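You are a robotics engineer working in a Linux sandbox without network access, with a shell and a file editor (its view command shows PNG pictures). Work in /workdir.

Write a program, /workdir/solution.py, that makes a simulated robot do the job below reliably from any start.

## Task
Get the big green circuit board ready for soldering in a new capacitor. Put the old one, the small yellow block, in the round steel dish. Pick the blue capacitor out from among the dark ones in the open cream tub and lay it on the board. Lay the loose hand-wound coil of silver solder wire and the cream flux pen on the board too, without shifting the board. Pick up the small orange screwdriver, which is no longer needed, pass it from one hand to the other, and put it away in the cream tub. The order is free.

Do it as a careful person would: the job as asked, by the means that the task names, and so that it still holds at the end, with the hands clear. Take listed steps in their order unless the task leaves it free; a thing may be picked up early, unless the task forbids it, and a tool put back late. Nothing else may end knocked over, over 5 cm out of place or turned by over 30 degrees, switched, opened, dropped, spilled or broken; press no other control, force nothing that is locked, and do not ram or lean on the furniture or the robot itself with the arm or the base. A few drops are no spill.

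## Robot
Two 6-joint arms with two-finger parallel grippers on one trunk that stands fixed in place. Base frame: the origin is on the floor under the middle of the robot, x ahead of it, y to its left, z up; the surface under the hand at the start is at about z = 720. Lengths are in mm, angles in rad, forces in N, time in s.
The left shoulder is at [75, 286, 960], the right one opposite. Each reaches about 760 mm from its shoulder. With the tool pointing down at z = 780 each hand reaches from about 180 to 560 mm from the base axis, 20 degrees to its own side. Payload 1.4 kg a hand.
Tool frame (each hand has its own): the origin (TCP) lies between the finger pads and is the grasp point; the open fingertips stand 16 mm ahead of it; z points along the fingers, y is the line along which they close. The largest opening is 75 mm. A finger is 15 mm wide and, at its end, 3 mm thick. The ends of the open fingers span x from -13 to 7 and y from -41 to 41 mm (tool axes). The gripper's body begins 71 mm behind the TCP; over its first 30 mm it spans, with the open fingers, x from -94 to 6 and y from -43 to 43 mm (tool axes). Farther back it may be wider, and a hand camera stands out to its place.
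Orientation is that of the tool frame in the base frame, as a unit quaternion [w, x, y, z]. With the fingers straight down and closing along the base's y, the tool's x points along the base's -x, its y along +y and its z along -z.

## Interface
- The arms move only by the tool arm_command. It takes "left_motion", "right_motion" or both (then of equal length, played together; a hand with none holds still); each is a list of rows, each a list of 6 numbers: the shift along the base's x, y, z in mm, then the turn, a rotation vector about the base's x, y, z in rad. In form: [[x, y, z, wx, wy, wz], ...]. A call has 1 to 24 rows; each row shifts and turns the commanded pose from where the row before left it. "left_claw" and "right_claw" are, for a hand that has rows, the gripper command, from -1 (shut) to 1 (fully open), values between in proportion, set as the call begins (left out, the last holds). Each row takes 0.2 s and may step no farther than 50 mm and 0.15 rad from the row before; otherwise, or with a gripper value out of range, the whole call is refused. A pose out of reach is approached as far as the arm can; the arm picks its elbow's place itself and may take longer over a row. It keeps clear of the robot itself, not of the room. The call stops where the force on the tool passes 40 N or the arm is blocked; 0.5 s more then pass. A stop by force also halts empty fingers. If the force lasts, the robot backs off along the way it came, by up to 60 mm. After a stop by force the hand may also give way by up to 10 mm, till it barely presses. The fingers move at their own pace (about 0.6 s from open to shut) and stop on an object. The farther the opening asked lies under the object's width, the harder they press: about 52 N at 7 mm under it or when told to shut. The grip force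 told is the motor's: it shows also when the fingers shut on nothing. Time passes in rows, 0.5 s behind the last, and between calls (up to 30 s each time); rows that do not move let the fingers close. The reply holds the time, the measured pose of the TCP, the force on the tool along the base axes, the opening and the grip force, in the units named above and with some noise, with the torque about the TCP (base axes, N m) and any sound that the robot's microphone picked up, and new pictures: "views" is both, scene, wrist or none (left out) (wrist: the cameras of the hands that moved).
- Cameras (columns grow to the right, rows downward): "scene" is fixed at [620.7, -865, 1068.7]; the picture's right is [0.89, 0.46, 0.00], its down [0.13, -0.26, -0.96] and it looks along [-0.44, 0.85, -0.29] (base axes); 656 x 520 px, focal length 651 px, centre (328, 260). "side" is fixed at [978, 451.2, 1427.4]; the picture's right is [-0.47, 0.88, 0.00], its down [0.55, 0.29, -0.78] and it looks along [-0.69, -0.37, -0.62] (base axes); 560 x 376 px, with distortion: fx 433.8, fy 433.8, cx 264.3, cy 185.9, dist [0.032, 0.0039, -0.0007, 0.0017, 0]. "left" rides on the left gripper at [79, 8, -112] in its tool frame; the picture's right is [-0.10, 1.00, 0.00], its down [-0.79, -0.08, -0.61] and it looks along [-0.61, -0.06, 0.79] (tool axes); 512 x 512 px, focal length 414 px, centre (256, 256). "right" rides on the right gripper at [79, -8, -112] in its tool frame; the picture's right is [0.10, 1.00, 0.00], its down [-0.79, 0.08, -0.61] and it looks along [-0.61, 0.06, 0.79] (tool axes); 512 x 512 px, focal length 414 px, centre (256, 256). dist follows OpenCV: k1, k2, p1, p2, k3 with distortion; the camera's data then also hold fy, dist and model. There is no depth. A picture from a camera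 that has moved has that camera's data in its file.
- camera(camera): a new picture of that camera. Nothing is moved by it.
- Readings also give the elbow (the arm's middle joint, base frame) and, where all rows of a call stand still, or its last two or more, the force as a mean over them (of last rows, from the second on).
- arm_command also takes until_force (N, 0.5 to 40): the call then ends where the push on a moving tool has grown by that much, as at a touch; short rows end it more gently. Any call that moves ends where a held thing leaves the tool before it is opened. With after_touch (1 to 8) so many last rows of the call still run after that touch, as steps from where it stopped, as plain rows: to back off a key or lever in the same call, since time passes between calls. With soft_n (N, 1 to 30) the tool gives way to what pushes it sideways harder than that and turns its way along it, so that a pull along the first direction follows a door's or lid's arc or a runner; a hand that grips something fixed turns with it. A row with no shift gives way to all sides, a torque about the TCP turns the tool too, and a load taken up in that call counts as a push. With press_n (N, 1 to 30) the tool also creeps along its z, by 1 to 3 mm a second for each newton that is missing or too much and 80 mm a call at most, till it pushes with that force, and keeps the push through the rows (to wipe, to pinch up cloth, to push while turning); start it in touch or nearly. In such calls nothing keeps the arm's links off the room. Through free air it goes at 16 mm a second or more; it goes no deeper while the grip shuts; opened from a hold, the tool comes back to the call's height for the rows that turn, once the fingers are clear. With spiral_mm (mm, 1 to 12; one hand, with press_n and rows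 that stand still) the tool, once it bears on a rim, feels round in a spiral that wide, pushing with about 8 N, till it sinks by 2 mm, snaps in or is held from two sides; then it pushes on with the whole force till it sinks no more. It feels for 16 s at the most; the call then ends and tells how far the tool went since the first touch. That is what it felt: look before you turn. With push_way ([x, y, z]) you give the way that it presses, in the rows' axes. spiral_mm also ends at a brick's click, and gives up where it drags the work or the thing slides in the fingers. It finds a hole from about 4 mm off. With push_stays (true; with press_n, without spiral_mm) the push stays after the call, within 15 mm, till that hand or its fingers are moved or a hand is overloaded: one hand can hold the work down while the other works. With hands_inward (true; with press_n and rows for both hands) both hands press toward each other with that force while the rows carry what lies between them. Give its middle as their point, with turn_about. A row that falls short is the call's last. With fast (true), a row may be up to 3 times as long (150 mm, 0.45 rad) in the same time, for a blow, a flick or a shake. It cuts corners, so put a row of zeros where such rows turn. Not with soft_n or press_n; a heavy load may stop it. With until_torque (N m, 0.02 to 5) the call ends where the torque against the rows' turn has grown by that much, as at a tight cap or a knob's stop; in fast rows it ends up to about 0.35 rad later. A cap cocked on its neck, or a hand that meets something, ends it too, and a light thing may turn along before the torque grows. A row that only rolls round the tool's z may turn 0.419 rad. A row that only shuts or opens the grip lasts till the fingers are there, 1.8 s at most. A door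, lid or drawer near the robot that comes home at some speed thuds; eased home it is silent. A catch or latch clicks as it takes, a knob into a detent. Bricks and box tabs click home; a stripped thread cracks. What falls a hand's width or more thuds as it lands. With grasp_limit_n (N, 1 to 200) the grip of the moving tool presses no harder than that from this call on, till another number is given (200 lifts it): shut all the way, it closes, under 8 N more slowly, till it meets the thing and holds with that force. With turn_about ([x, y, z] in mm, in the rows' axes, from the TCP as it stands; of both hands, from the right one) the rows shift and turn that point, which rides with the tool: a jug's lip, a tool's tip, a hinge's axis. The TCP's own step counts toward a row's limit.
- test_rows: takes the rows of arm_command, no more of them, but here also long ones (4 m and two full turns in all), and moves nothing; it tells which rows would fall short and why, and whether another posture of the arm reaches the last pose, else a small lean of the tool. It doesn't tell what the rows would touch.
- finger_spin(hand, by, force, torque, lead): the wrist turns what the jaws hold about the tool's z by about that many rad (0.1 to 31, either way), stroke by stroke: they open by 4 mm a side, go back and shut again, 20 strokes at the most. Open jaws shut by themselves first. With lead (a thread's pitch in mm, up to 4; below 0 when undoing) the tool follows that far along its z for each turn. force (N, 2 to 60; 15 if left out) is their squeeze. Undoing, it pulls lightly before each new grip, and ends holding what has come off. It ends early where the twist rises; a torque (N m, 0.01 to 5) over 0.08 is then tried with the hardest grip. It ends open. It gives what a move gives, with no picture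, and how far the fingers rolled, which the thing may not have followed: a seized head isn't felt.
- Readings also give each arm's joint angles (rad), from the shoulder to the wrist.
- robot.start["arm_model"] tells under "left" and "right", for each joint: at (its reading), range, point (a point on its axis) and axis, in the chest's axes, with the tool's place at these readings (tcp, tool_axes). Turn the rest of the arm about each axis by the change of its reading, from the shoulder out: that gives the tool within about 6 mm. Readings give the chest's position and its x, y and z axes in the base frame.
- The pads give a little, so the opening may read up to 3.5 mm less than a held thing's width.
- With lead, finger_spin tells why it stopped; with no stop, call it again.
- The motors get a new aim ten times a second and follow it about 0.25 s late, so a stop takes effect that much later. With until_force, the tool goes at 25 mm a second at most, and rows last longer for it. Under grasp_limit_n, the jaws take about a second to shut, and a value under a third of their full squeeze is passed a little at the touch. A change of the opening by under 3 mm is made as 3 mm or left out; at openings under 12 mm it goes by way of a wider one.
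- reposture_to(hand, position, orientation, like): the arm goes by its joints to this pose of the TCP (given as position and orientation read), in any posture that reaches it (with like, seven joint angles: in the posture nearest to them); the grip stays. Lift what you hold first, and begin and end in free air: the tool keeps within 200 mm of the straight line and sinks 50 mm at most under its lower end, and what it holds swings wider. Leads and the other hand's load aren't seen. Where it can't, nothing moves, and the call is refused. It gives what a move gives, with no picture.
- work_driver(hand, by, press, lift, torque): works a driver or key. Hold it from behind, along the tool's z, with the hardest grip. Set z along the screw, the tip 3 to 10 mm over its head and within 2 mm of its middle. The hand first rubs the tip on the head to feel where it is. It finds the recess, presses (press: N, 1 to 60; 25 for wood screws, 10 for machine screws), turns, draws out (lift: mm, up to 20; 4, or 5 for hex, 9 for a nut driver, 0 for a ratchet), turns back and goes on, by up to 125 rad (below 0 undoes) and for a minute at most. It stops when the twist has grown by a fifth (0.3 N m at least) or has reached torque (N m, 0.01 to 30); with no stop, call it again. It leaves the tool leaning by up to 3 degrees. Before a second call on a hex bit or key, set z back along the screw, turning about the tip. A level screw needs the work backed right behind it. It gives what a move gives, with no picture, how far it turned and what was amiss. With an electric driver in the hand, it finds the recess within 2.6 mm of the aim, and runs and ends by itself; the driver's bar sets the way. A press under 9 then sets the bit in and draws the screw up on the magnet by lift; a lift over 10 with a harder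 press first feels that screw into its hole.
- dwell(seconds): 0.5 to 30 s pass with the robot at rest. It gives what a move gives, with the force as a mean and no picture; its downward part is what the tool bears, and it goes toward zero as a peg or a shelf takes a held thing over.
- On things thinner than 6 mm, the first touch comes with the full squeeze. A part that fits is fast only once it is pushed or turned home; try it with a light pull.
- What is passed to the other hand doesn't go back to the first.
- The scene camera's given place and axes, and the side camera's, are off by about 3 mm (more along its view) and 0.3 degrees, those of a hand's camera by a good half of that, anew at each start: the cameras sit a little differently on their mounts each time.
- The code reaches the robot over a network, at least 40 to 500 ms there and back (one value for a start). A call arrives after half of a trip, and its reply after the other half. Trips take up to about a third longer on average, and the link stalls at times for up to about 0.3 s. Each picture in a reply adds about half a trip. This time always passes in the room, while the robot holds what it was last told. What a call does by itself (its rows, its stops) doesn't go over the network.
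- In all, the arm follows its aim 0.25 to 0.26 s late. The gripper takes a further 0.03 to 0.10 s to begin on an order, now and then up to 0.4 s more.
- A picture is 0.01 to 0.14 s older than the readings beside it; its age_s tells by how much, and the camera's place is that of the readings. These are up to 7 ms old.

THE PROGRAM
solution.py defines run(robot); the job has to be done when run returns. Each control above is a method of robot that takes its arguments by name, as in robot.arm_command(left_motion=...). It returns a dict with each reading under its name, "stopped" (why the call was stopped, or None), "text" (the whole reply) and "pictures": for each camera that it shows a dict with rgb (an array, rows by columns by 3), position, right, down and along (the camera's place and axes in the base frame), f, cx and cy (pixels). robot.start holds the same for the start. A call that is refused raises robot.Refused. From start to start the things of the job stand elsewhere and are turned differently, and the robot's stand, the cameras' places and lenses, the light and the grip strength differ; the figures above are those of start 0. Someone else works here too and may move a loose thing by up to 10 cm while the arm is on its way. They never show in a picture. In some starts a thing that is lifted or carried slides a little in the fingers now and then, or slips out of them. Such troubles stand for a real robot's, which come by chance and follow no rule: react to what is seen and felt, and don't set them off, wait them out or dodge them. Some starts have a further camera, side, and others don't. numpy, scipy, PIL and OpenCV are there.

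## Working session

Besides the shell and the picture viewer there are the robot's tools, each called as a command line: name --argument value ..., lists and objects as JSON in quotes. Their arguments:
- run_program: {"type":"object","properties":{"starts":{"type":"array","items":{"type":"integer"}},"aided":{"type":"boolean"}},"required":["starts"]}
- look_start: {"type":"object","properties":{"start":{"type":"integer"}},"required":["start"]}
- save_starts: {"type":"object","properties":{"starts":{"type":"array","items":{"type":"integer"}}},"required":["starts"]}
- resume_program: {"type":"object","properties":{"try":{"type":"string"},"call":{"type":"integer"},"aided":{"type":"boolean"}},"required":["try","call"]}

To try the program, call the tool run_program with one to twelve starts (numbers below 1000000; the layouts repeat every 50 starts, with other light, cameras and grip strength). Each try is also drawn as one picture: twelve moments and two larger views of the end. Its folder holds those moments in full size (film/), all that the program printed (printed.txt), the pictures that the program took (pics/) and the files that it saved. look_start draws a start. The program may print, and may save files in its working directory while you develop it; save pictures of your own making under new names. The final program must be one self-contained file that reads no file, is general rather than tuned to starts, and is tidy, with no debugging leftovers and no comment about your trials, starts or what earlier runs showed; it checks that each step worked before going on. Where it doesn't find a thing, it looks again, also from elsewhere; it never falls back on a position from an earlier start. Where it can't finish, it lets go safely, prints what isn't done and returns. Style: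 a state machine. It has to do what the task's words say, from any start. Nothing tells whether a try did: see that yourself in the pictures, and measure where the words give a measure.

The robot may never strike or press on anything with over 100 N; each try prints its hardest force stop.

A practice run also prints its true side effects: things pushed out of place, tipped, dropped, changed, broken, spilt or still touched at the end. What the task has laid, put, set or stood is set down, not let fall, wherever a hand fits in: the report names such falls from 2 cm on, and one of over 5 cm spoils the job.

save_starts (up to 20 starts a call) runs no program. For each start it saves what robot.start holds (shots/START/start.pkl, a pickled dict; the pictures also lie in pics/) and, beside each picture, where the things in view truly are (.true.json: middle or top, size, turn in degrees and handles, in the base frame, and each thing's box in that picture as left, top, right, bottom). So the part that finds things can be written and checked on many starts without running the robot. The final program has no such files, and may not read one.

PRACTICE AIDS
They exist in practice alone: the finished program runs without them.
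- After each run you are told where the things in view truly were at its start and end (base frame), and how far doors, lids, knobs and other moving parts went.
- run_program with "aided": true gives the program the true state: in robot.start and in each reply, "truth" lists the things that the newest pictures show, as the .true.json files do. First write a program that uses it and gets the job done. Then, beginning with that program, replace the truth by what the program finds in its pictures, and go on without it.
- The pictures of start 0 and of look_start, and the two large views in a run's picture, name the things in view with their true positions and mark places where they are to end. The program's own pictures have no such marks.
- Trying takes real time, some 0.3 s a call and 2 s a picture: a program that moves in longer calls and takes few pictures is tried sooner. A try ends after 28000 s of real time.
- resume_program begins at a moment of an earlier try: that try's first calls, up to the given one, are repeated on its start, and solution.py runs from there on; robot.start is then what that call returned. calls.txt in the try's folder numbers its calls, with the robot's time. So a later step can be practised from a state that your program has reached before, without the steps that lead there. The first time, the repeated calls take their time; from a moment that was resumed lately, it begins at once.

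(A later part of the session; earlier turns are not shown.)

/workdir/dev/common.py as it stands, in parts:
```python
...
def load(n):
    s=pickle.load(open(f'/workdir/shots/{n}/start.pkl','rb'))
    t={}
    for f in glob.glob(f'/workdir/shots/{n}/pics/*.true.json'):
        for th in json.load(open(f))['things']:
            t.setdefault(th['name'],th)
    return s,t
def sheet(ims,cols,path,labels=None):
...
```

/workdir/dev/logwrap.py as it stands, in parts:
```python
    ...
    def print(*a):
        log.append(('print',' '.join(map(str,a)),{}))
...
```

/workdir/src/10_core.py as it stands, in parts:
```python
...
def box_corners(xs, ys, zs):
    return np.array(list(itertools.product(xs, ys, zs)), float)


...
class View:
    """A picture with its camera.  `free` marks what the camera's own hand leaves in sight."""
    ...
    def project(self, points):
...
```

```bash
cd /workdir && cat src/20_calib.py src/25_see.py
```

```text
# --------------------------------------------------------------------------
# Calibration: the arms' errors, from spots that several pictures share
# --------------------------------------------------------------------------

class Spots(NamedTuple):
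    places: np.ndarray
    slants: np.ndarray
    looks: np.ndarray
    angles: np.ndarray


def find_spots(view):
    """Distinctive spots on the bench, described as they would look from above."""
    patch = Patch(150, 900, -620, 620, TABLE_Z + 10, 0.9)
    grid = patch.points()
    grey = (255 * (cv2.cvtColor(view.rgb, cv2.COLOR_RGB2GRAY) / 255) ** 0.7).astype(np.uint8)
    above, free = cv2.split(view.sample(np.dstack([grey, view.free]), grid))
    free = cv2.erode(free, np.ones((9, 9), np.uint8))
    left, top, width, height = cv2.boundingRect(free)
    if min(width, height) < 30:
        return None
    window = np.s_[top:top + height, left:left + width]
    sift = cv2.SIFT_create(1500, contrastThreshold=0.02)
    keys, looks = sift.detectAndCompute(above[window], free[window])
    if len(keys) < 10:
        return None
    columns, rows = np.array([key.pt for key in keys]).T
    places = patch.point(rows + top, columns + left)
    return Spots(places, view.slants(view.project(places)),
                 np.sqrt(looks / looks.sum(axis=1, keepdims=True)),
                 np.array([key.angle for key in keys]))


def match_spots(a, b):
    """Index pairs of the spots that are the same in two pictures."""
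    unlike = 2 - 2 * a.looks @ b.looks.T
    apart = np.hypot(*(np.subtract.outer(a.places[:, k], b.places[:, k]) for k in (0, 1)))
    turned = np.abs((np.subtract.outer(a.angles, b.angles) + 180) % 360 - 180)
    unlike[(apart > 130) | (turned > 35)] = 4
    best = unlike.argmin(axis=1)
    first, second = np.partition(unlike, 1, axis=1)[:, :2].T
    mutual = unlike.argmin(axis=0)[best] == np.arange(len(best))
    own = np.flatnonzero(mutual & (first < 0.6 * second) & (first < 0.3))
    if len(own) >= 10:
        _, agree = cv2.findHomography(a.places[own, :2], b.places[best[own], :2], cv2.RANSAC, 8)
        if agree is not None and agree.sum() >= 8:
            return np.column_stack([own, best[own]])[agree[:, 0] > 0]
    return np.zeros((0, 2), int)


def track_spots(views):
    """Sightings of shared spots: in which view, of which spot, at what slant, roughly where."""
    found = [(k, spots) for k, spots in enumerate(map(find_spots, views)) if spots]
    starts = np.cumsum([0] + [len(spots.places) for _, spots in found])
    pairs = np.vstack([match_spots(found[a][1], found[b][1]) + starts[[a, b]]
                       for a, b in itertools.combinations(range(len(found)), 2)])
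    links = sparse.coo_matrix((np.ones(len(pairs)), pairs.T), shape=(starts[-1],) * 2)
    count, spot = connected_components(links, directed=False)
    view = np.repeat([k for k, _ in found], np.diff(starts))
    tally = np.zeros((count, len(views)), int)
    np.add.at(tally, (spot, view), 1)
    keep = ((tally.sum(axis=1) >= 2) & (tally.max(axis=1) == 1))[spot]
    return (view[keep], np.unique(spot[keep], return_inverse=True)[1],
            np.vstack([spots.slants for _, spots in found])[keep],
            np.vstack([spots.places for _, spots in found])[keep])


def camera_slopes(view):
    """How the camera shifts and turns with the view's own play and with its arm's errors."""
    if view.arm is None:
        return np.eye(6), None
    arm = view.arm
    _, R, pivots, axes = arm.chain(arm.true_joints(view.joints))
    joints = np.hstack([np.cross(axes, view.pose.p - arm.errors[Arm.BASE] - pivots), axes]).T
    return joints, np.hstack([joints, joints[:, 1:4] * arm.loads(view.joints), np.eye(6, 3),
                              np.kron(np.eye(2), R)])


def calibrate(arms, views):
    """Adjust the arms' errors till all pictures agree (a bundle adjustment).
    Returns for each arm how many sightings bear the result out."""
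    view_of, spot_of, slants, rough = track_spots(views)
    if len(spot_of) == 0:
        return [0] * len(arms)
    spots = np.column_stack([np.bincount(spot_of, c) / np.bincount(spot_of) for c in rough.T])
    unknowns = [arm.errors for arm in arms] + [view.play for view in views]
    first = np.cumsum([0] + [len(part) for part in unknowns])
    spread = np.concatenate([Arm.ERROR_SPREAD] * len(arms)
                            + [[0.12 * DEG] * 6 if view.arm else [3.0] * 3 + [0.2 * DEG] * 3
                               for view in views])
    focal = np.array([view.focal[0] for view in views])[view_of]
    spot_stiffness = np.array([1e-6, 1e-6, 1e-5])
    on_bench = np.ones(len(spots), bool)

    def blocks(data, columns, width):
        return sparse.bsr_matrix((data, columns, np.arange(len(data) + 1)),
                                 shape=(data.shape[1] * len(data), data.shape[2] * width)).tocsr()

    for tolerance in np.maximum(0.8, 60 * 0.7 ** np.arange(24)):
        to_cameras = np.zeros((len(views), 6, first[-1]))
        for k, view in enumerate(views):
            own, shared = camera_slopes(view)
            to_cameras[k, :, first[len(arms) + k]:first[len(arms) + k + 1]] = own
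            if view.arm:
                index = arms.index(view.arm)
                to_cameras[k, :, first[index]:first[index + 1]] = shared
        to_cameras = to_cameras.reshape(-1, first[-1])

        axes = np.array([view.pose.R.T for view in views])[view_of]
        lines = spots[spot_of] - np.array([view.pose.p for view in views])[view_of]
        local = apply(axes, lines)
        depth = np.maximum(local[:, 2], 50)
        seen = local[:, :2] / depth[:, None]
        miss = (seen - slants) * focal[:, None]
        off = np.linalg.norm(miss, axis=1)
        on_bench &= np.abs(spots[:, 2] - TABLE_Z) < 200
        weight = on_bench[spot_of] / np.hypot(1, off / tolerance) / max(0.7, tolerance / 4)
        by_spot = ((axes[:, :2] - seen[..., None] * axes[:, 2:])
                   * (weight * focal / depth)[:, None, None])
        by_camera = np.concatenate([-by_spot, np.cross(by_spot, lines[:, None])], axis=2)

        C, S = blocks(by_camera, view_of, len(views)), blocks(by_spot, spot_of, len(spots))
        miss = (miss * weight[:, None]).ravel()
        firmness = np.tile(np.diag(spot_stiffness), (len(spots), 1, 1))
        np.add.at(firmness, spot_of, by_spot.swapaxes(1, 2) @ by_spot)
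        give = blocks(np.linalg.inv(firmness), np.arange(len(spots)), len(spots))
        spot_pull = S.T @ miss + ((spots - rough[0]) * UP * spot_stiffness).ravel()
        coupling = C.T @ S
        normal = (C.T @ C - coupling @ give @ coupling.T).toarray()
        pull = C.T @ miss - coupling @ (give @ spot_pull)
        step = -np.linalg.solve(to_cameras.T @ normal @ to_cameras + np.diag(spread ** -2),
                                to_cameras.T @ pull + np.concatenate(unknowns) / spread ** 2)
        spots -= (give @ (spot_pull + coupling.T @ (to_cameras @ step))).reshape(-1, 3)
        for part, change in zip(unknowns, np.split(step, first[1:-1])):
            part += change
        for view in views:
            view.update()
    agreeing = np.bincount(view_of[(off < 1.5) & on_bench[spot_of]], minlength=len(views))
    return [sum(count for count, view in zip(agreeing, views) if view.arm is arm) for arm in arms]


# --------------------------------------------------------------------------
# The things, and finding them in pictures
# --------------------------------------------------------------------------

ROUND = np.linspace(0, 2 * np.pi, 24, endpoint=False) + np.pi / 24


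def block(size):
    return box_corners(*[(-length / 2, length / 2) for length in size])


def rod(*sections):
    """Points round the x axis, from (x, radius) pairs."""
    return np.array([(x, radius * np.cos(a), radius * np.sin(a))
                     for x, radius in sections for a in ROUND[::2]])


def loop(z, radius, straight=0.0):
    """Points of a level circle, or of a square with round corners."""
    ring = np.column_stack([np.cos(ROUND), np.sin(ROUND)])
    return np.column_stack([radius * ring + straight * np.sign(ring), np.full(len(ring), z)])


@dataclass(frozen=True, eq=False)
class Shape:
    """A thing as convex parts of one colour each, in its own frame."""
    name: str
    parts: tuple
    height: float       # of its origin over what it rests on
    symmetry: float     # the turn after which it looks the same; 0 if it is round
    slack: float = 2.0  # how far its outline may lie from the model's
    hole: float = 0.0   # radius of a middle that one sees through

    @property
    def points(self):
        return np.vstack([points for _, points in self.parts])

    @property
    def radius(self):
        return np.linalg.norm(self.points[:, :2], axis=1).max()


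OLD_CAPACITOR = Shape("yellow capacitor", (("yellow", block((30, 20, 14))),), 7, np.pi)
NEW_CAPACITOR = Shape("blue capacitor", (("blue", block((44, 36, 18))),), 9, np.pi)
COIL = Shape("coil of solder", (("pale", loop(0, 23)),), 4, 0, slack=3.5, hole=13)
PEN = Shape("flux pen", (("cream", rod((-57.5, 10.5), (-20, 9))),
                         ("pale", rod((-20, 6.5), (57.5, 5.5)))), 8, 2 * np.pi)
SCREWDRIVER = Shape("screwdriver",
                    (("orange", rod((-65.5, 4.5), (-62, 6.3), (-8, 6.3), (9, 4.5))),
                     ("pale", rod((9, 1.5), (65.5, 1.2)))), 6.3, 2 * np.pi)
DISH = Shape("steel dish", (("pale", loop(0, 44.5)),), 40, 0, slack=2.5)
TUB = Shape("tub", (("pale", np.vstack([loop(0, 30, 58), loop(-6, 30, 58), loop(-69, 22, 54)])),),
            69.5, np.pi / 2, slack=3.0)
BOARD = Shape("circuit board", (("green", block((180, 350, 0))),), 24.5, np.pi, slack=3.0)


class Sighting(NamedTuple):
    pose: Pose
    agreement: float    # the share of the outline in sight that the pictures bear out
    amount: float       # how many outlines' worth they bear out


def freedom(shift, rise, tilt, spin):
    """Likely motions of a thing, as columns of shift and turn."""
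    return np.diag([shift, shift, rise, tilt, tilt, spin]).astype(float)


def outline(view, corners, count=48):
    """Points along the outline of a convex part, their pixels and the outward normals."""
    pixels = view.project(corners)
    ring = cv2.convexHull(pixels.astype(np.float32), returnPoints=False)[:, 0]
    ring = np.r_[ring, ring[0]]
    sides = np.diff(pixels[ring], axis=0)
    run = np.r_[0, np.cumsum(np.linalg.norm(np.diff(corners[ring], axis=0), axis=1))]
    stations = (np.arange(count) + 0.5) / count * run[-1]
    points = np.column_stack([np.interp(stations, run, c) for c in corners[ring].T])
    side = sides[np.searchsorted(run, stations).clip(1, len(sides)) - 1] + 1e-9
    return points, view.project(points), unit(np.column_stack([side[:, 1], -side[:, 0]]))


def edges(view, colour, corners, reach):
    """Looks across a part's outline for where its colour ends.  For each outline point in
    sight: the point, the normal, how far out the edge is (px; NaN if none) and px per mm."""
    points, pixels, normals = outline(view, corners)
    scale = view.focal[0] / np.maximum(view.pose.local(points)[:, 2], 30)
    half, window = 12, 6 if reach < 5 else 4
    stride = np.maximum(reach * scale, 4) / half
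    ticks = np.arange(-half - window, half + window) + 0.5
    probes = (pixels[:, None] + (stride[:, None] * ticks + 0.7)[..., None] * normals[:, None])
    probes = probes.astype(np.float32)

    def windows(image, how):
        sums = np.pad(cv2.remap(image, probes, None, how), ((0, 0), (1, 0))).cumsum(1, float)
        means = (sums[:, window:] - sums[:, :-window]) / window
        return means[:, :-window], means[:, window:]

    inside, outside = windows(view.colour(colour), cv2.INTER_LINEAR)
    clear = np.minimum(*windows(view.free, cv2.INTER_NEAREST)) > 0.99
    contrast = (inside - outside) * clear
    places = np.arange(-half, half + 1)
    best = np.argmax(contrast * (1 - 0.3 * np.abs(places) / half), axis=1)
    offsets = np.where(contrast[np.arange(len(best)), best] > 0.3, places[best] * stride, np.nan)
    seen = clear[:, half]
    return points[seen], normals[seen], offsets[seen], scale[seen]


def fit(shape, views, guess, motions, reaches=(12, 12, 8, 5, 4, 3)):
    """Move a guessed pose till the thing's outline lies on the edges in the pictures."""
    views = [view for view in views if view.shows(guess.place(shape.points)).any()]
    amounts = np.zeros(motions.shape[1])
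    pose = guess
    for reach in reaches:
        normal, pull = np.eye(len(amounts)), -amounts
        for view, (colour, corners) in itertools.product(views, shape.parts):
            points, normals, offsets, scale = edges(view, colour, pose.place(corners), reach)
            ways = motions[:3].T[:, None] + np.cross(motions[3:].T[:, None], points - pose.p)
            slopes = np.sum((view.project(points + 0.01 * ways) - view.project(points))
                            * normals, axis=2) / 0.01
            weight = np.nan_to_num(0.15 / (1 + (2.5 * offsets / np.maximum(reach * scale, 4)) ** 2))
            normal = normal + (slopes * weight) @ slopes.T
            pull = pull + slopes @ (weight * np.nan_to_num(offsets))
        amounts = amounts + np.linalg.solve(normal, pull)
        pose = Pose(guess.p + motions[:3] @ amounts, turn(motions[3:] @ amounts) @ guess.R)

    agreeing = in_sight = amount = 0.0
    for view, (colour, corners) in itertools.product(views, shape.parts):
        _, _, offsets, scale = edges(view, colour, pose.place(corners), 2 * shape.slack)
        close = np.abs(offsets) <= np.maximum(shape.slack * scale, 1.5)
        agreeing += np.sum(close * scale)
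        in_sight += np.sum(scale)
        amount += close.sum() / 48 / len(shape.parts)
    return Sighting(pose, agreeing / max(in_sight, 1e-6), amount)


def footprints(shape, yaw, step):
    """For each part a kernel that answers to its colour inside it and to none around it."""
    rim = 6 + shape.radius / 12
    middle = int((shape.radius + rim + 4) / step) + 1
    masks = []
    for _, corners in shape.parts:
        cells = (corners @ turn(yaw * UP).T)[:, 1::-1] / step + middle
        masks.append(np.zeros((2 * middle + 1,) * 2, np.uint8))
        cv2.fillConvexPoly(masks[-1], cv2.convexHull(np.round(cells * 8).astype(np.int32)), 1,
                           shift=3)
    gaps = np.array([ndimage.distance_transform_edt(1 - mask) * step for mask in masks])
    hole = np.hypot(*(np.indices(masks[0].shape) - middle)) * step < shape.hole
    kernels = []
    for mask, gap in zip(masks, gaps):
        inside = (mask > 0) & ~hole
        around = [(gap <= gaps.min(axis=0)) & (gap > 3) & (gap < 3 + rim)] + [hole] * hole.any().item()
        kernel = inside / inside.sum() - np.mean([area / area.sum() for area in around], axis=0)
        kernels.append(kernel.astype(np.float32))
    return kernels


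def guesses(shape, views, surface, count=6):
    """Likely poses of a thing that lies on `surface`, a function that gives heights."""
    patch = Patch(130, 720, -680, 680, 0, 2.0 if shape.radius < 80 else 4.0)
    grid = patch.points()
    grid[..., 2] = surface(grid) + shape.height
    maps = np.zeros((len(shape.parts),) + grid.shape[:2], np.float32)
    total = np.full(grid.shape[:2], 0.02, np.float32)
    for view in views:
        pixels = view.project(grid).astype(np.float32)
        line = view.pose.p - grid
        sharpness = view.focal[0] * np.maximum(line[..., 2], 0) / np.sum(line ** 2, axis=-1)
        weight = cv2.remap(view.free, pixels, None, cv2.INTER_NEAREST) * sharpness
        total += weight
        for layer, (colour, _) in zip(maps, shape.parts):
            layer += weight * cv2.remap(view.colour(colour), pixels, None, cv2.INTER_LINEAR)
    yaws = np.arange(0, shape.symmetry or 0.01, min(0.4, 6 * patch.step / shape.radius))
    scores = np.array([np.mean([cv2.filter2D(layer / total, -1, kernel) for layer, kernel
                                in zip(maps, footprints(shape, yaw, patch.step))], axis=0)
                       for yaw in yaws])
    best = scores.max(axis=0)
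    peaks = np.argwhere((best == ndimage.maximum_filter(best, 15)) & (best > 0.08))
    peaks = sorted(map(tuple, peaks), key=lambda cell: -best[cell])[:count]
    return [flat_pose(*grid[cell], yaws[scores[:, cell[0], cell[1]].argmax()]) for cell in peaks]
```

```bash
cd /workdir && cat src/30_body.py dev/exp5.py dev/logwrap.py dev/common.py dev/t_see.py
```

```text
# --------------------------------------------------------------------------
# Moving the robot, in true poses
# --------------------------------------------------------------------------

class Setback(Exception):
    """A step has not worked; the message says what was seen or felt."""


class Body:
    """Commands the arms and keeps their latest readings."""

    MAX_ROWS = 24

    def __init__(self, robot):
        self.robot = robot
        self.reply = robot.start
        self.arms = {hand: Arm(hand, robot.start) for hand in HANDS}
        self.command = {hand: self.arms[hand].reading(self.reply)[1] for hand in HANDS}

    def pose(self, hand):
        joints, read = self.arms[hand].reading(self.reply)
        return self.arms[hand].correction(joints) @ read

    def opening(self, hand):
        return self.reply[f"{hand}_gripper_width"]

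    def view_of(self, camera, picture):
        view = View(picture, self.arms.get(camera), self.reply)
        for hand in HANDS:
            if hand != camera:
                view.hide(self.pose(hand), self.opening(hand))
        return view

    def look(self, camera):
        return self.view_of(camera, self.robot.camera(camera=camera)["pictures"][camera])

    def fixed_cameras(self):
        return [camera for camera in self.robot.start["pictures"] if camera not in HANDS]

    def play(self, commands, stride, rest=0, **options):
        """Take the commanded poses straight to new ones.  Tells whether nothing stopped them."""
        ways = {hand: np.r_[goal.p - self.command[hand].p,
                            turn_vector(goal.R @ self.command[hand].R.T)]
                for hand, goal in commands.items()}
        count = max(max(np.linalg.norm(way[:3]) / stride, np.linalg.norm(way[3:]) / 0.14, 1)
                    for way in ways.values())
        shares = np.ones(int(np.ceil(count)))
        if count > 2:
            shares = np.r_[0.5, shares, 0.4]
        shares = np.r_[shares / shares.sum(), np.zeros(rest)]
        for part in np.array_split(shares, -(-len(shares) // self.MAX_ROWS)):
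            rows = {f"{hand}_motion": np.outer(part, way).tolist() for hand, way in ways.items()}
            self.reply = self.robot.arm_command(**rows, **options)
            if self.reply["stopped"]:
                for hand in commands:
                    self.command[hand] = self.arms[hand].reading(self.reply)[1]
                return False
        self.command.update(commands)
        return True

    def command_for(self, hand, goal):
        arm = self.arms[hand]
        return arm.correction(arm.solve([goal])[0][0]).inverse() @ goal

    def move(self, goals, stride=35.0, **options):
        """Move hands straight to true poses."""
        return self.play({hand: self.command_for(hand, goal) for hand, goal in goals.items()},
                         stride, **options)


SURVEY = [
    {"left": (330, 130, 950, -80, 0), "right": (250, -420, 960, -20, 0)},
    {"left": (430, 60, 930, -30, 12), "right": (300, -480, 960, 65, 0)},
    {"left": (260, 250, 960, 0, 0), "right": (430, -400, 930, 10, 5)},
    {"left": (290, 220, 960, 75, 0), "right": (270, -260, 960, -85, 0)},
    {"left": (450, 330, 930, 10, 5), "right": (470, -170, 930, 10, 10)},
    {"left": (480, 400, 880, -30, 20), "right": (400, -20, 930, 55, 18)},
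    {"left": (380, 450, 930, -70, 0), "right": (330, -170, 950, 80, 0)},
]
def run(robot):
    body=Body(robot)
    views=[body.view_of(c,p) for c,p in robot.start['pictures'].items()]
    for stop in SURVEY:
        goals={h:Pose(np.array(v[:3],float),hand_axes(v[3]*DEG,v[4]*DEG)) for h,v in stop.items()}
        if not body.move(goals,rest=1): print(body.reply['stopped'])
        views+=[body.look(h) for h in HANDS]
    import time; t=time.process_time()
    print(calibrate(list(body.arms.values()),views),time.process_time()-t)
    return body,views


_run = run
def run(robot):
    import pickle
    log=[('start',{},robot.start)]
    class W:
        start=robot.start; Refused=robot.Refused
        def __getattr__(s,name):
            def f(**k):
                r=getattr(robot,name)(**k); log.append((name,k,r)); return r
            return f
    import builtins
    global print
    def print(*a):
        log.append(('print',' '.join(map(str,a)),{}))
    try: _run(W())
    finally:
        def small(r):
            r=dict(r)
            if 'pictures' in r: r['pictures']={c:dict(p,rgb=cv2.imencode('.png',np.ascontiguousarray(p['rgb']))[1]) for c,p in r['pictures'].items()}
            return r
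        pickle.dump([(n,k,small(r)) for n,k,r in log],open('log.pkl','wb'))
        builtins.print([k for n,k,r in log if n=='print'][-1:])
import pickle, json, glob, os, numpy as np, cv2
def load(n):
    s=pickle.load(open(f'/workdir/shots/{n}/start.pkl','rb'))
    t={}
    for f in glob.glob(f'/workdir/shots/{n}/pics/*.true.json'):
        for th in json.load(open(f))['things']:
            t.setdefault(th['name'],th)
    return s,t
def sheet(ims,cols,path,labels=None):
    h=max(i.shape[0] for i in ims); w=max(i.shape[1] for i in ims)
    rows=(len(ims)+cols-1)//cols
    S=np.zeros((rows*h,cols*w,3),np.uint8)
    for k,i in enumerate(ims):
        if i.ndim==2: i=np.dstack([i]*3)
        i=np.ascontiguousarray(i.astype(np.uint8))
        if labels is not None: 
            i=i.copy(); cv2.putText(i,str(labels[k]),(4,16),0,0.55,(255,255,0),1)
        S[k//cols*h:k//cols*h+i.shape[0],k%cols*w:k%cols*w+i.shape[1]]=i
    cv2.imwrite(path,S[...,::-1])
np.set_printoptions(precision=1,suppress=True,linewidth=190)
def loadlog(run):
    L=pickle.load(open(f'/workdir/runs/{run}/log.pkl','rb'))
    for n,k,r in L:
        for p in r.get('pictures',{}).values():
            if p['rgb'].ndim<3: p['rgb']=cv2.imdecode(p['rgb'],1)
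    return L
def surveyed(run,count=None):
    """calibrated views of a run (cached)"""
    import m
    L=loadlog(run); b=m.Body(type('R',(),{'start':L[0][2]})); path=f'/workdir/dev/cache/{run}.pkl'
    def views():
        V=[]
        for i,(n,k,r) in enumerate(L):
            if 'left_position' in r: b.reply=r
            for c,p in r.get('pictures',{}).items():
                V.append(b.view_of(c,p)); V[-1].name=c; V[-1].index=i; V[-1].truth={t['name']:t for t in r.get('truth',[])}
        return V
    if not os.path.exists(path):
        V=views()[:18]; m.calibrate(list(b.arms.values()),V)
        pickle.dump(({h:a.errors for h,a in b.arms.items()},[v.play for v in V]),open(path,'wb'))
    E,P=pickle.load(open(path,'rb'))
    for h in E: b.arms[h].errors=E[h]
    V=views()
    for v,p in zip(V,P): v.play=p; v.update()
    return b,V[:count],load(int(run.split('start')[1])%50)[1]
def runs(pat): return sorted((os.path.basename(p) for p in glob.glob(f'/workdir/runs/{pat}')),key=lambda r:(r[:3],int(r.split('start')[1])))
from common import *; from m import *
import sys,time
N={OLD_CAPACITOR:'yellow film capacitor',NEW_CAPACITOR:'blue film capacitor',COIL:'hand coil of solder',PEN:'flux pen',SCREWDRIVER:'orange screwdriver',DISH:'steel dish',TUB:'open parts tub',BOARD:'green circuit board'}
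OFF={COIL:(-24,1,0),DISH:(0,0,20),TUB:(0,0,34.5),BOARD:(0,0,13.5)}
def truth(sh,t):
    T=t[N[sh]]; P=flat_pose(*T['centre'],T['yaw']*DEG); return Pose(P.place(OFF.get(sh,(0,0,0))),P.R)
def err(sh,P,T):
    s=sh.symmetry or 1e-6
    return np.r_[P.p-T.p,((P.yaw-T.yaw+s/2)%s-s/2)/DEG]
if __name__=='__main__':
  D=[surveyed(r) for r in runs('007*')]
  for sh in N:
    print(sh.name); t0=time.time()
    for b,V,t in D:
        z={NEW_CAPACITOR:743,COIL:724,DISH:724}.get(sh,720); T=truth(sh,t)
        G=guesses(sh,V,lambda g:z)
        S=[fit(sh,V,g,freedom(20,4,0.1 if sh in(BOARD,DISH) else 0.03,0.5)) for g in G]
        i=np.argmin([np.linalg.norm(s.pose.p-T.p) for s in S]); o=[(round(s.agreement,2),round(s.amount,1)) for k,s in enumerate(S) if np.linalg.norm(s.pose.p-T.p)>12]
        print('  ',i,err(sh,S[i].pose,T),'%.2f %.1f'%S[i][1:],'other %.2f %.1f'%max(o+[(0,0)]))
    print('  time',round((time.time()-t0)/10,1))
```

View /workdir/start0/pics/000_scene.png

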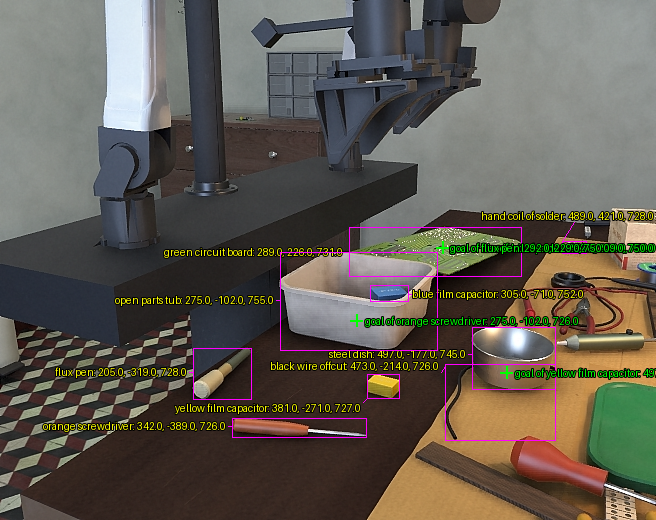

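View /workdir/start0/pics/000_side.png

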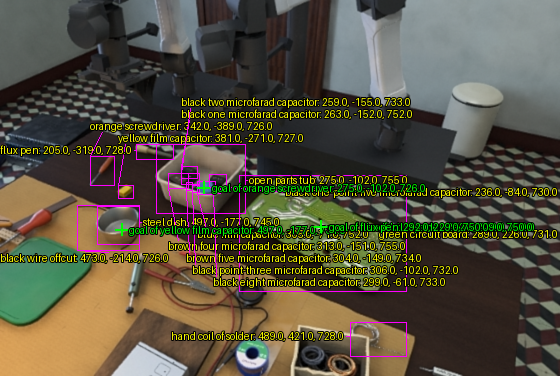

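```bash
cd /workdir/dev && python -c "
from common import *
s,t=load(0)
for k,v in t.items(): print(k, {a:b for a,b in v.items() if a not in('name','box')})
print(s['arm_model']['left'])
print([k for k in s])
"; ls ../runs ../runs/007_start0 ../runs/007_start0/*/ | head -80
```

```text
yellow film capacitor {'centre': [381.0, -271.0, 727.0], 'size': [30.0, 20.0, 14.0], 'yaw': -3.0, 'tilt': 0, 'foot_top_z': [720.0, 734.0]}
steel dish {'centre': [497.0, -177.0, 745.0], 'size': [90.0, 88.0, 40.0], 'yaw': 11.0, 'tilt': 1, 'foot_top_z': [724.0, 766.0]}
blue film capacitor {'centre': [305.0, -71.0, 752.0], 'size': [44.0, 36.0, 18.0], 'yaw': -138.0, 'tilt': 0, 'foot_top_z': [743.0, 761.0]}
green circuit board {'centre': [289.0, 226.0, 731.0], 'size': [180.0, 350.0, 32.0], 'yaw': 172.0, 'tilt': 5, 'foot_top_z': [698.0, 763.0]}
hand coil of solder {'centre': [489.0, 421.0, 728.0], 'size': [101.0, 44.0, 8.0], 'yaw': 95.0, 'tilt': 0, 'foot_top_z': [724.0, 732.0]}
flux pen {'centre': [205.0, -319.0, 728.0], 'size': [115.0, 20.0, 21.0], 'yaw': 99.0, 'tilt': 3, 'foot_top_z': [715.0, 741.0]}
orange screwdriver {'centre': [342.0, -389.0, 726.0], 'size': [131.0, 12.0, 13.0], 'yaw': 18.0, 'tilt': 0, 'foot_top_z': [720.0, 733.0]}
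open parts tub {'centre': [275.0, -102.0, 755.0], 'size': [176.0, 177.0, 70.0], 'yaw': -178.0, 'tilt': 0, 'foot_top_z': [720.0, 789.0]}
brown four microfarad capacitor {'centre': [313.0, -151.0, 755.0], 'size': [42.0, 28.0, 20.0], 'yaw': -106.0, 'tilt': 0, 'foot_top_z': [745.0, 765.0]}
black one microfarad capacitor {'centre': [263.0, -152.0, 752.0], 'size': [34.0, 22.0, 18.0], 'yaw': -96.0, 'tilt': 0, 'foot_top_z': [743.0, 761.0]}
brown five microfarad capacitor {'centre': [304.0, -149.0, 734.0], 'size': [44.0, 30.0, 22.0], 'yaw': -98.0, 'tilt': 0, 'foot_top_z': [723.0, 745.0]}
black two microfarad capacitor {'centre': [259.0, -155.0, 733.0], 'size': [38.0, 26.0, 20.0], 'yaw': -93.0, 'tilt': 0, 'foot_top_z': [723.0, 743.0]}
black point-three microfarad capacitor {'centre': [306.0, -102.0, 732.0], 'size': [40.0, 24.0, 18.0], 'yaw': -176.0, 'tilt': 0, 'foot_top_z': [723.0, 741.0]}
black eight microfarad capacitor {'centre': [299.0, -61.0, 733.0], 'size': [50.0, 36.0, 20.0], 'yaw': -178.0, 'tilt': 0, 'foot_top_z': [723.0, 743.0]}
black wire offcut {'centre': [473.0, -214.0, 726.0], 'corners': [[540.0, -140.0, 726.0], [484.0, -141.0, 726.0], [468.0, -313.0, 726.0], [480.0, -333.0, 726.0]], 'top_z': 726.0}
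black one-point-five microfarad capacitor {'centre': [236.0, -84.0, 730.0], 'size': [40.0, 26.0, 14.0], 'yaw': -88.0, 'tilt': 0, 'foot_top_z': [723.0, 737.0]}
{'at': [0.75381, 0.26058, 0.0, 1.52489, 1.34914, 1.56032, 0.75014], 'range': [[-2.58309, 3.01942], [-1.53589, 2.05949], [0.0, 0.0], [0.03491, 3.05433], [-1.53589, 1.53589], [0.03491, 3.10669], [-2.05949, 2.05949]], 'point': [[60.0, 300.0, -40.9], [74.6, 286.3, 0.0], [74.6, 286.3, 0.0], [124.2, 239.8, 255.1], [308.0, 67.2, 261.5], [337.2, 39.8, 187.8], [308.3, 66.4, 152.2]], 'axis': [[0.0, 0.0, -1.0], [0.6844, 0.7291, 0.0], [0.0, 0.0, 0.0], [0.6844, 0.7291, 0.0], [0.6844, 0.7291, 0.0], [0.7291, -0.6844, 0.0071], [0.002, 0.0125, 0.9999]], 'slides': [False, False, False, False, False, False, False], 'tcp': [264.1, 64.9, 21.3], 'tool_axes': [[-1.0, 0.0037, 0.002], [0.0037, 0.9999, -0.0125], [-0.002, -0.0125, -0.9999]]}
['stopped', 'text', 'time_s', 'left_position', 'left_orientation', 'left_wrist_force', 'left_wrist_torque', 'left_gripper_width', 'left_finger_force', 'left_joint angles', 'left_elbow', 'right_position', 'right_orientation', 'right_wrist_force', 'right_wrist_torque', 'right_gripper_width', 'right_finger_force', 'right_joint angles', 'right_elbow', 'chest position', 'chest axes', 'pictures', 'arm_model']
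../runs:
003_start0
004_start3
004_start6
005_start0
006_start0
007_start0
007_start1
007_start11
007_start13
007_start14
007_start19
007_start2
007_start4
007_start5
007_start8

../runs/007_start0:
calls.txt
film
film.png
log.pkl
pics
printed.txt
solution.py

../runs/007_start0/film/:
00_0s.png
01_0s.png
02_7s.png
03_7s.png
04_7s.png
05_14s.png
06_14s.png
07_20s.png
08_20s.png
09_20s.png
10_23s.png
11_23s.png

../runs/007_start0/pics/:
000_left.json
000_left.png
000_right.json
000_right.png
000_scene.json
000_scene.png
000_side.json
000_side.png
002_left.json
002_left.png
003_right.json
003_right.png
006_left.json
006_left.png
007_right.json
007_right.png
009_left.json
009_left.png
010_right.json
010_right.png
013_left.json
013_left.png
014_right.json
014_right.png
016_left.json
016_left.png
017_right.json
017_right.png
020_left.json
020_left.png
021_right.json
021_right.png
023_left.json
023_left.png
024_right.json
024_right.png
```

```bash
cd /workdir/dev && python -c "
from common import *; from m import *
from scipy.optimize import least_squares
s,t=load(0)
v=View(s['pictures']['scene'])
px=np.array([(148,292),(148,345),(418,165),(418,192)])
def f(p):
    x,w,z1,z0=p
    return (v.project(np.array([(x,-w,z1),(x,-w,z0),(x,w,z1),(x,w,z0)]))-px).ravel()
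r=least_squares(f,[150,400,850,800]); print(r.x,r.fun)
for n in range(36):
    s,t=load(n)
    P=lambda k: '%4d %4d %4d'%(*t[k]['centre'][:2],t[k]['yaw'])
    print(n,np.array(s['chest position']),'|'.join(P(k) for k in ['flux pen','orange screwdriver','yellow film capacitor','steel dish','open parts tub','blue film capacitor','green circuit board','hand coil of solder']))
"; cat ../runs/007_start0/printed.txt; head -30 ../runs/007_start0/calls.txt | cut -c1-200
```

```text
[185.7 409.4 853.8 797.6] [-3.5 -2.4  1.  -2.9  3.2  5.5  2.1  5.4]
0 [ -0.   -0.1 959.9]  205 -319   99| 342 -389   18| 381 -271   -3| 497 -177   11| 275 -102 -178| 305  -71 -138| 289  226  172| 489  421   95
1 [  0.1  -0.1 960. ]  418 -329   32| 345 -400    6| 443 -256  160| 545 -259  -91| 299  -97  -98| 274  -62  -58| 344  243    9| 551  355   84
2 [ -0.2   0.1 960. ]  336 -308   82| 467 -509 -140| 497 -376 -133| 610 -224  108| 389 -120  165| 427  -99 -155| 419  241  180| 593  296 -107
3 [  0.   -0.2 960.1]  297 -429  -62| 400 -281   45| 449 -399  -74| 559 -238  -10| 366 -101 -101| 342  -65  -60| 328  234 -163| 531  326  -86
4 [ -0.   -0.1 960.2]  381 -348   64| 263 -329   49| 414 -221  -94| 563 -214  155| 315  -15  119| 356  -28  159| 364  359  167| 541  304  -90
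5 [ -0.2   0.1 960. ]  331 -263  -37| 339 -430   51| 429 -272   70| 528 -146   85| 286 -113  176| 319  -85 -143| 286  228    0| 484  394 -122
6 [ -0.1   0.  960. ]  346 -276  -98| 392 -417 -117| 440 -164   40| 548 -192   46| 371   14 -157| 388   54 -116| 323  342   -6| 537  352  -59
7 [  0.1   0.2 960. ]  388 -287  180| 277 -374  -62| 475 -367 -120| 555 -220 -155| 325  -88  -77| 288  -65  -36| 375  223   -1| 528  276  -73
8 [ -0.1   0.1 959.9]  239 -225 -155| 275 -311 -175| 425 -160   83| 509 -136  -23| 283  -62 -111| 266  -22  -71| 302  402   -6| 488  383  -54
9 [ -0.1   0.  960.1]  324 -308  169| 382 -421  127| 473 -344   80| 563 -170   35| 321 -138 -109| 303  -99  -69| 354  239  170| 550  339  103
10 [ -0.  -0. 960.]  378 -303  150| 357 -380  175| 424 -195  115| 546 -166   29| 366   16  -82| 332   43  -41| 378  324 -172| 541  397  -75
11 [ -0.1   0.  959.9]  352 -287 -152| 489 -378  -69| 470 -221 -143| 614 -104  -77| 407  -24   85| 435  -58  126| 399  329   18| 574  378   90
12 [ -0.1   0.  959.9]  406 -371   95| 420 -520 -138| 462 -360 -165| 563 -230   74| 340  -95  102| 376 -120  142| 372  201    0| 543  344   83
13 [  0.   -0.  959.9]  248 -304  -34| 330 -420 -122| 357 -259 -141| 501 -238   64| 278 -122   89| 307 -154  129| 324  355 -175| 482  334  -86
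14 [  0.1  -0.2 960.2]  318 -322  -94| 476 -417  -16| 458 -226   25| 614 -204  -77| 392  -85   99| 427 -111  140| 433  234   -3| 577  255  104
15 [  0.1  -0.1 960. ]  280 -228   70| 449 -299   79| 393 -168  -85| 551 -160   13| 388   -6   -2| 356  -35   39| 365  337 -169| 543  342  -68
16 [  0.   -0.1 959.9]  367 -224 -117| 341 -376  -44| 441 -225  -99| 564 -154  -77| 373  -35   -5| 339  -63   36| 325  354 -180| 533  320   71
17 [  0.1   0.2 960.1]  275 -312 -103| 428 -382   83| 402 -254  -88| 573 -232    4| 330 -109   95| 363 -137  136| 316  248   -4| 543  276  -87
18 [  0.    0.1 960. ]  282 -233 -177| 322 -428  -41| 461 -311 -138| 547 -174 -109| 347  -68    5| 318 -101   46| 349  306   12| 532  295   76
19 [  0.   -0.1 960.1]  285 -264  -98| 366 -427  -98| 412 -291 -101| 549 -186  117| 351  -56  161| 390  -38 -158| 328  285  179| 533  420  111
20 [  0.   -0.1 959.9]  309 -281  100| 380 -427  -39| 394 -340   57| 507 -252  -75| 289  -43   45| 288  -87   85| 263  325 -175| 501  241  -95
21 [  0.    0.  960.1]  315 -270  -53| 216 -363  -96| 411 -413  -11| 512 -221  -33| 325  -89   -3| 292 -117   37| 331  207 -177| 512  257   89
22 [  0.1   0.  960.1]  330 -304  126| 450 -377  150| 420 -169  -15| 614 -104  -77| 393  -25  -88| 362    5  -48| 374  289    6| 595  438  114
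23 [ -0.1  -0.  960.1]  362 -274 -171| 302 -364  137| 383 -205 -157| 518 -169   91| 315  -56  102| 351  -80  143| 263  332  177| 484  344  -55
24 [  0.    0.2 960. ]  339 -345  173| 528 -339   84| 481 -309  -95| 614 -204  -77| 343 -139   -3| 310 -168   38| 417  176   11| 605  308  -92
25 [ -0.    0.2 960. ]  333 -267  -77| 436 -341  -45| 429 -209  -19| 570 -172   91| 382  -40  174| 416  -13 -145| 343  362   10| 543  382  -99
26 [  0.  -0. 960.]  298 -274  149| 340 -410 -161| 477 -305   29| 566 -190   78| 299 -104    5| 271 -137   46| 330  310  167| 553  333  -99
27 [  0.1  -0.1 960. ]  283 -249  141| 261 -396  123| 398 -227 -104| 568 -188    8| 336  -91  -97| 310  -56  -56| 342  227  -16| 541  304  -90
28 [  0.1   0.2 960. ]  322 -227   59| 405 -415    1| 458 -225   23| 553 -142  -88| 370  -30  -90| 340    1  -49| 327  286  -11| 539  438  108
29 [ -0.2  -0.1 960. ]  270 -336 -147| 425 -386    2| 469 -316   55| 537 -206   89| 370  -80  -90| 340  -49  -49| 336  234   15| 536  289  -92
30 [  0.1  -0.1 960. ]  233 -338   89| 328 -448  -70| 385 -265   36| 557 -226   45| 296  -99  -87| 264  -69  -46| 339  221  174| 529  380   93
31 [ -0.    0.  960.1]  286 -267  161| 453 -493   89| 425 -323  -73| 551 -248   65| 319  -88 -164| 341  -50 -123| 356  295  166| 561  259  -87
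32 [ -0.    0.  960.1]  388 -242   94| 294 -443   91| 428 -311   84| 575 -207   82| 318  -60   83| 344  -95  123| 331  277   19| 551  434 -103
33 [  0.   -0.  960.1]  292 -255 -146| 310 -340    7| 353 -161 -167| 564 -104  -77| 352  -14 -157| 369   26 -117| 300  298  176| 531  427   62
34 [ -0.    0.1 959.9]  311 -248  100| 393 -346 -168| 474 -237  -63| 556 -197  -85| 371  -72  178| 403  -43 -141| 321  260  179| 540  359   66
35 [  0.1  -0.  959.9]  313 -364 -128| 435 -436 -135| 452 -269    7| 573 -224 -170| 352  -66 -103| 330  -29  -62| 340  245  177| 543  395  114
['[np.int64(1222), np.int64(655)] 6.977141049']
1 3.2 s arm_command
2 3.3 s camera
3 3.4 s camera
4 6.8 s arm_command
5 6.8 s camera
6 6.9 s camera
7 9.8 s arm_command
8 9.8 s camera
9 9.9 s camera
10 13.5 s arm_command
11 13.6 s camera
12 13.7 s camera
13 17.3 s arm_command
14 17.4 s camera
15 17.5 s camera
16 19.9 s arm_command
17 19.9 s camera
18 20.0 s camera
19 22.5 s arm_command
20 22.5 s camera
21 22.6 s camera
```

```bash
cd /workdir/dev && python -c "
from common import *; from m import *
ims=[]
for n in (0,8):
  s,t=load(n)
  for c in ('scene','side'):
    v=View(s['pictures'][c]); im=(255*(v.rgb/255)**0.55).astype(np.uint8).copy()
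    im=cv2.resize(im,None,fx=1.4,fy=1.4)
    B=box_corners((-10,150),(-405,405),(805,862))
    P=(v.project(B)*1.4).astype(int)
    for a in range(8):
        for b in range(a):
            if bin(a^b).count('1')==1: cv2.line(im,tuple(map(int,P[a])),tuple(map(int,P[b])),(255,0,0),1)
    ims.append(im)
sheet(ims,2,'a.png')
"
```

```text
(no output)
```

View /workdir/dev/a.png

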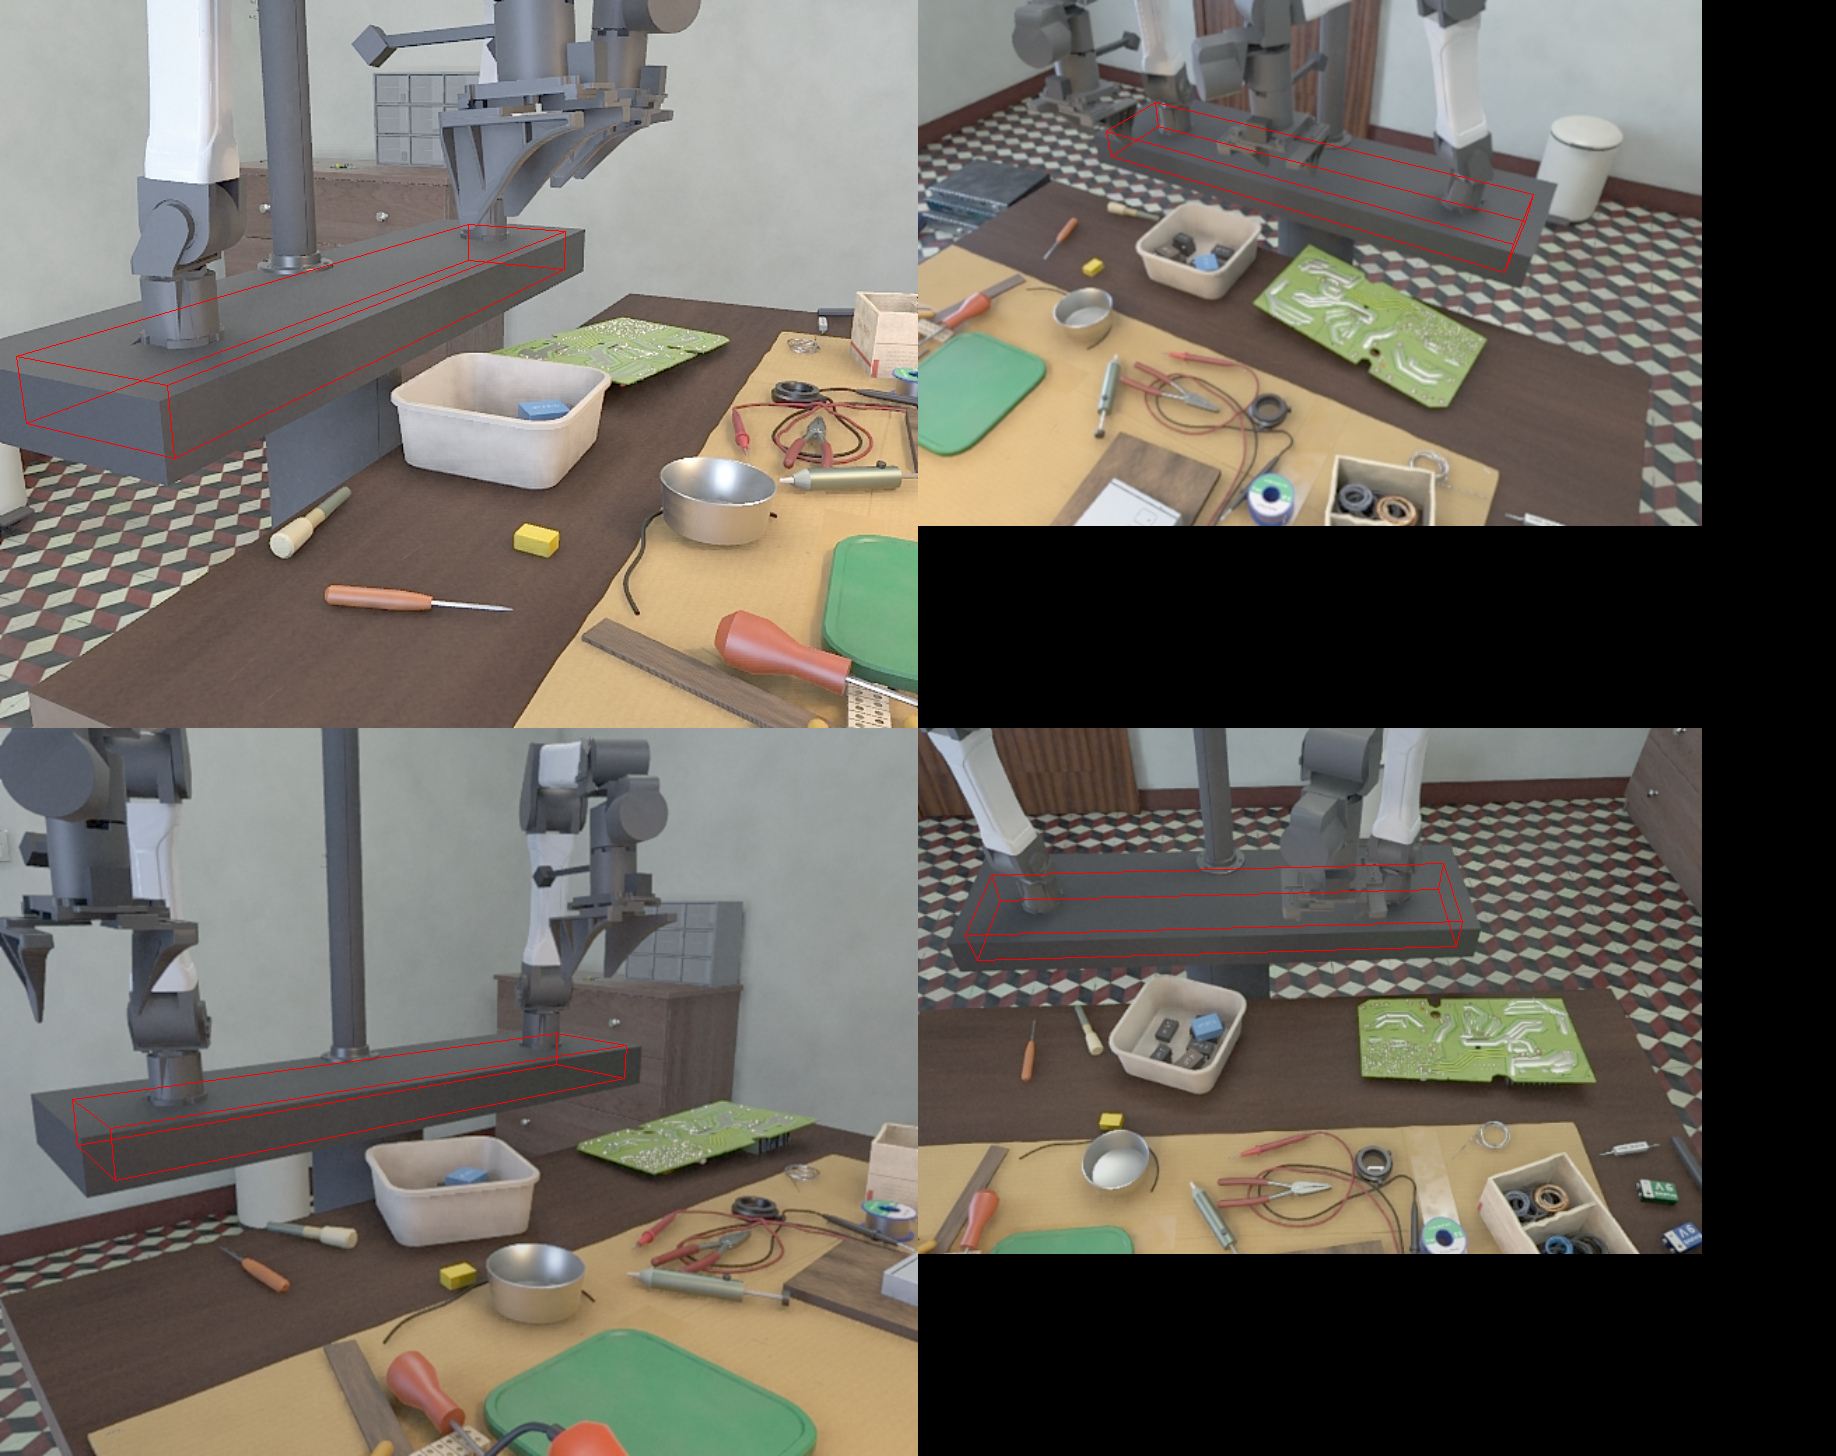

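```bash
cd /workdir/dev && python -c "
from common import *; from m import *
from scipy.optimize import least_squares
s,t=load(8)
v=View(s['pictures']['scene']); w_=View(s['pictures']['side'])
px=(np.array([(88,1155),(90,1197),(641,1047),(640,1082)])-[0,728])/1.4
p2=(np.array([(949,940),(952,968),(1479,927),(1474,955)])-[918,728])/1.4
def f(p):
    x,w,z1,z0=p; P=np.array([(x,-w,z1),(x,-w,z0),(x,w,z1),(x,w,z0)])
    return np.r_[(v.project(P)-px).ravel(),(w_.project(P)-p2).ravel()]
r=least_squares(f,[150,400,850,800]); print(r.x,r.fun)
"
```

```text
[159.5 434.2 848.7 797.6] [-2.9 -4.9 -0.5 -0.6  0.5  3.5  0.1 -0.1 -0.3  4.1  5.3  0.3  0.7  2.5 -0.  -1.3]
```

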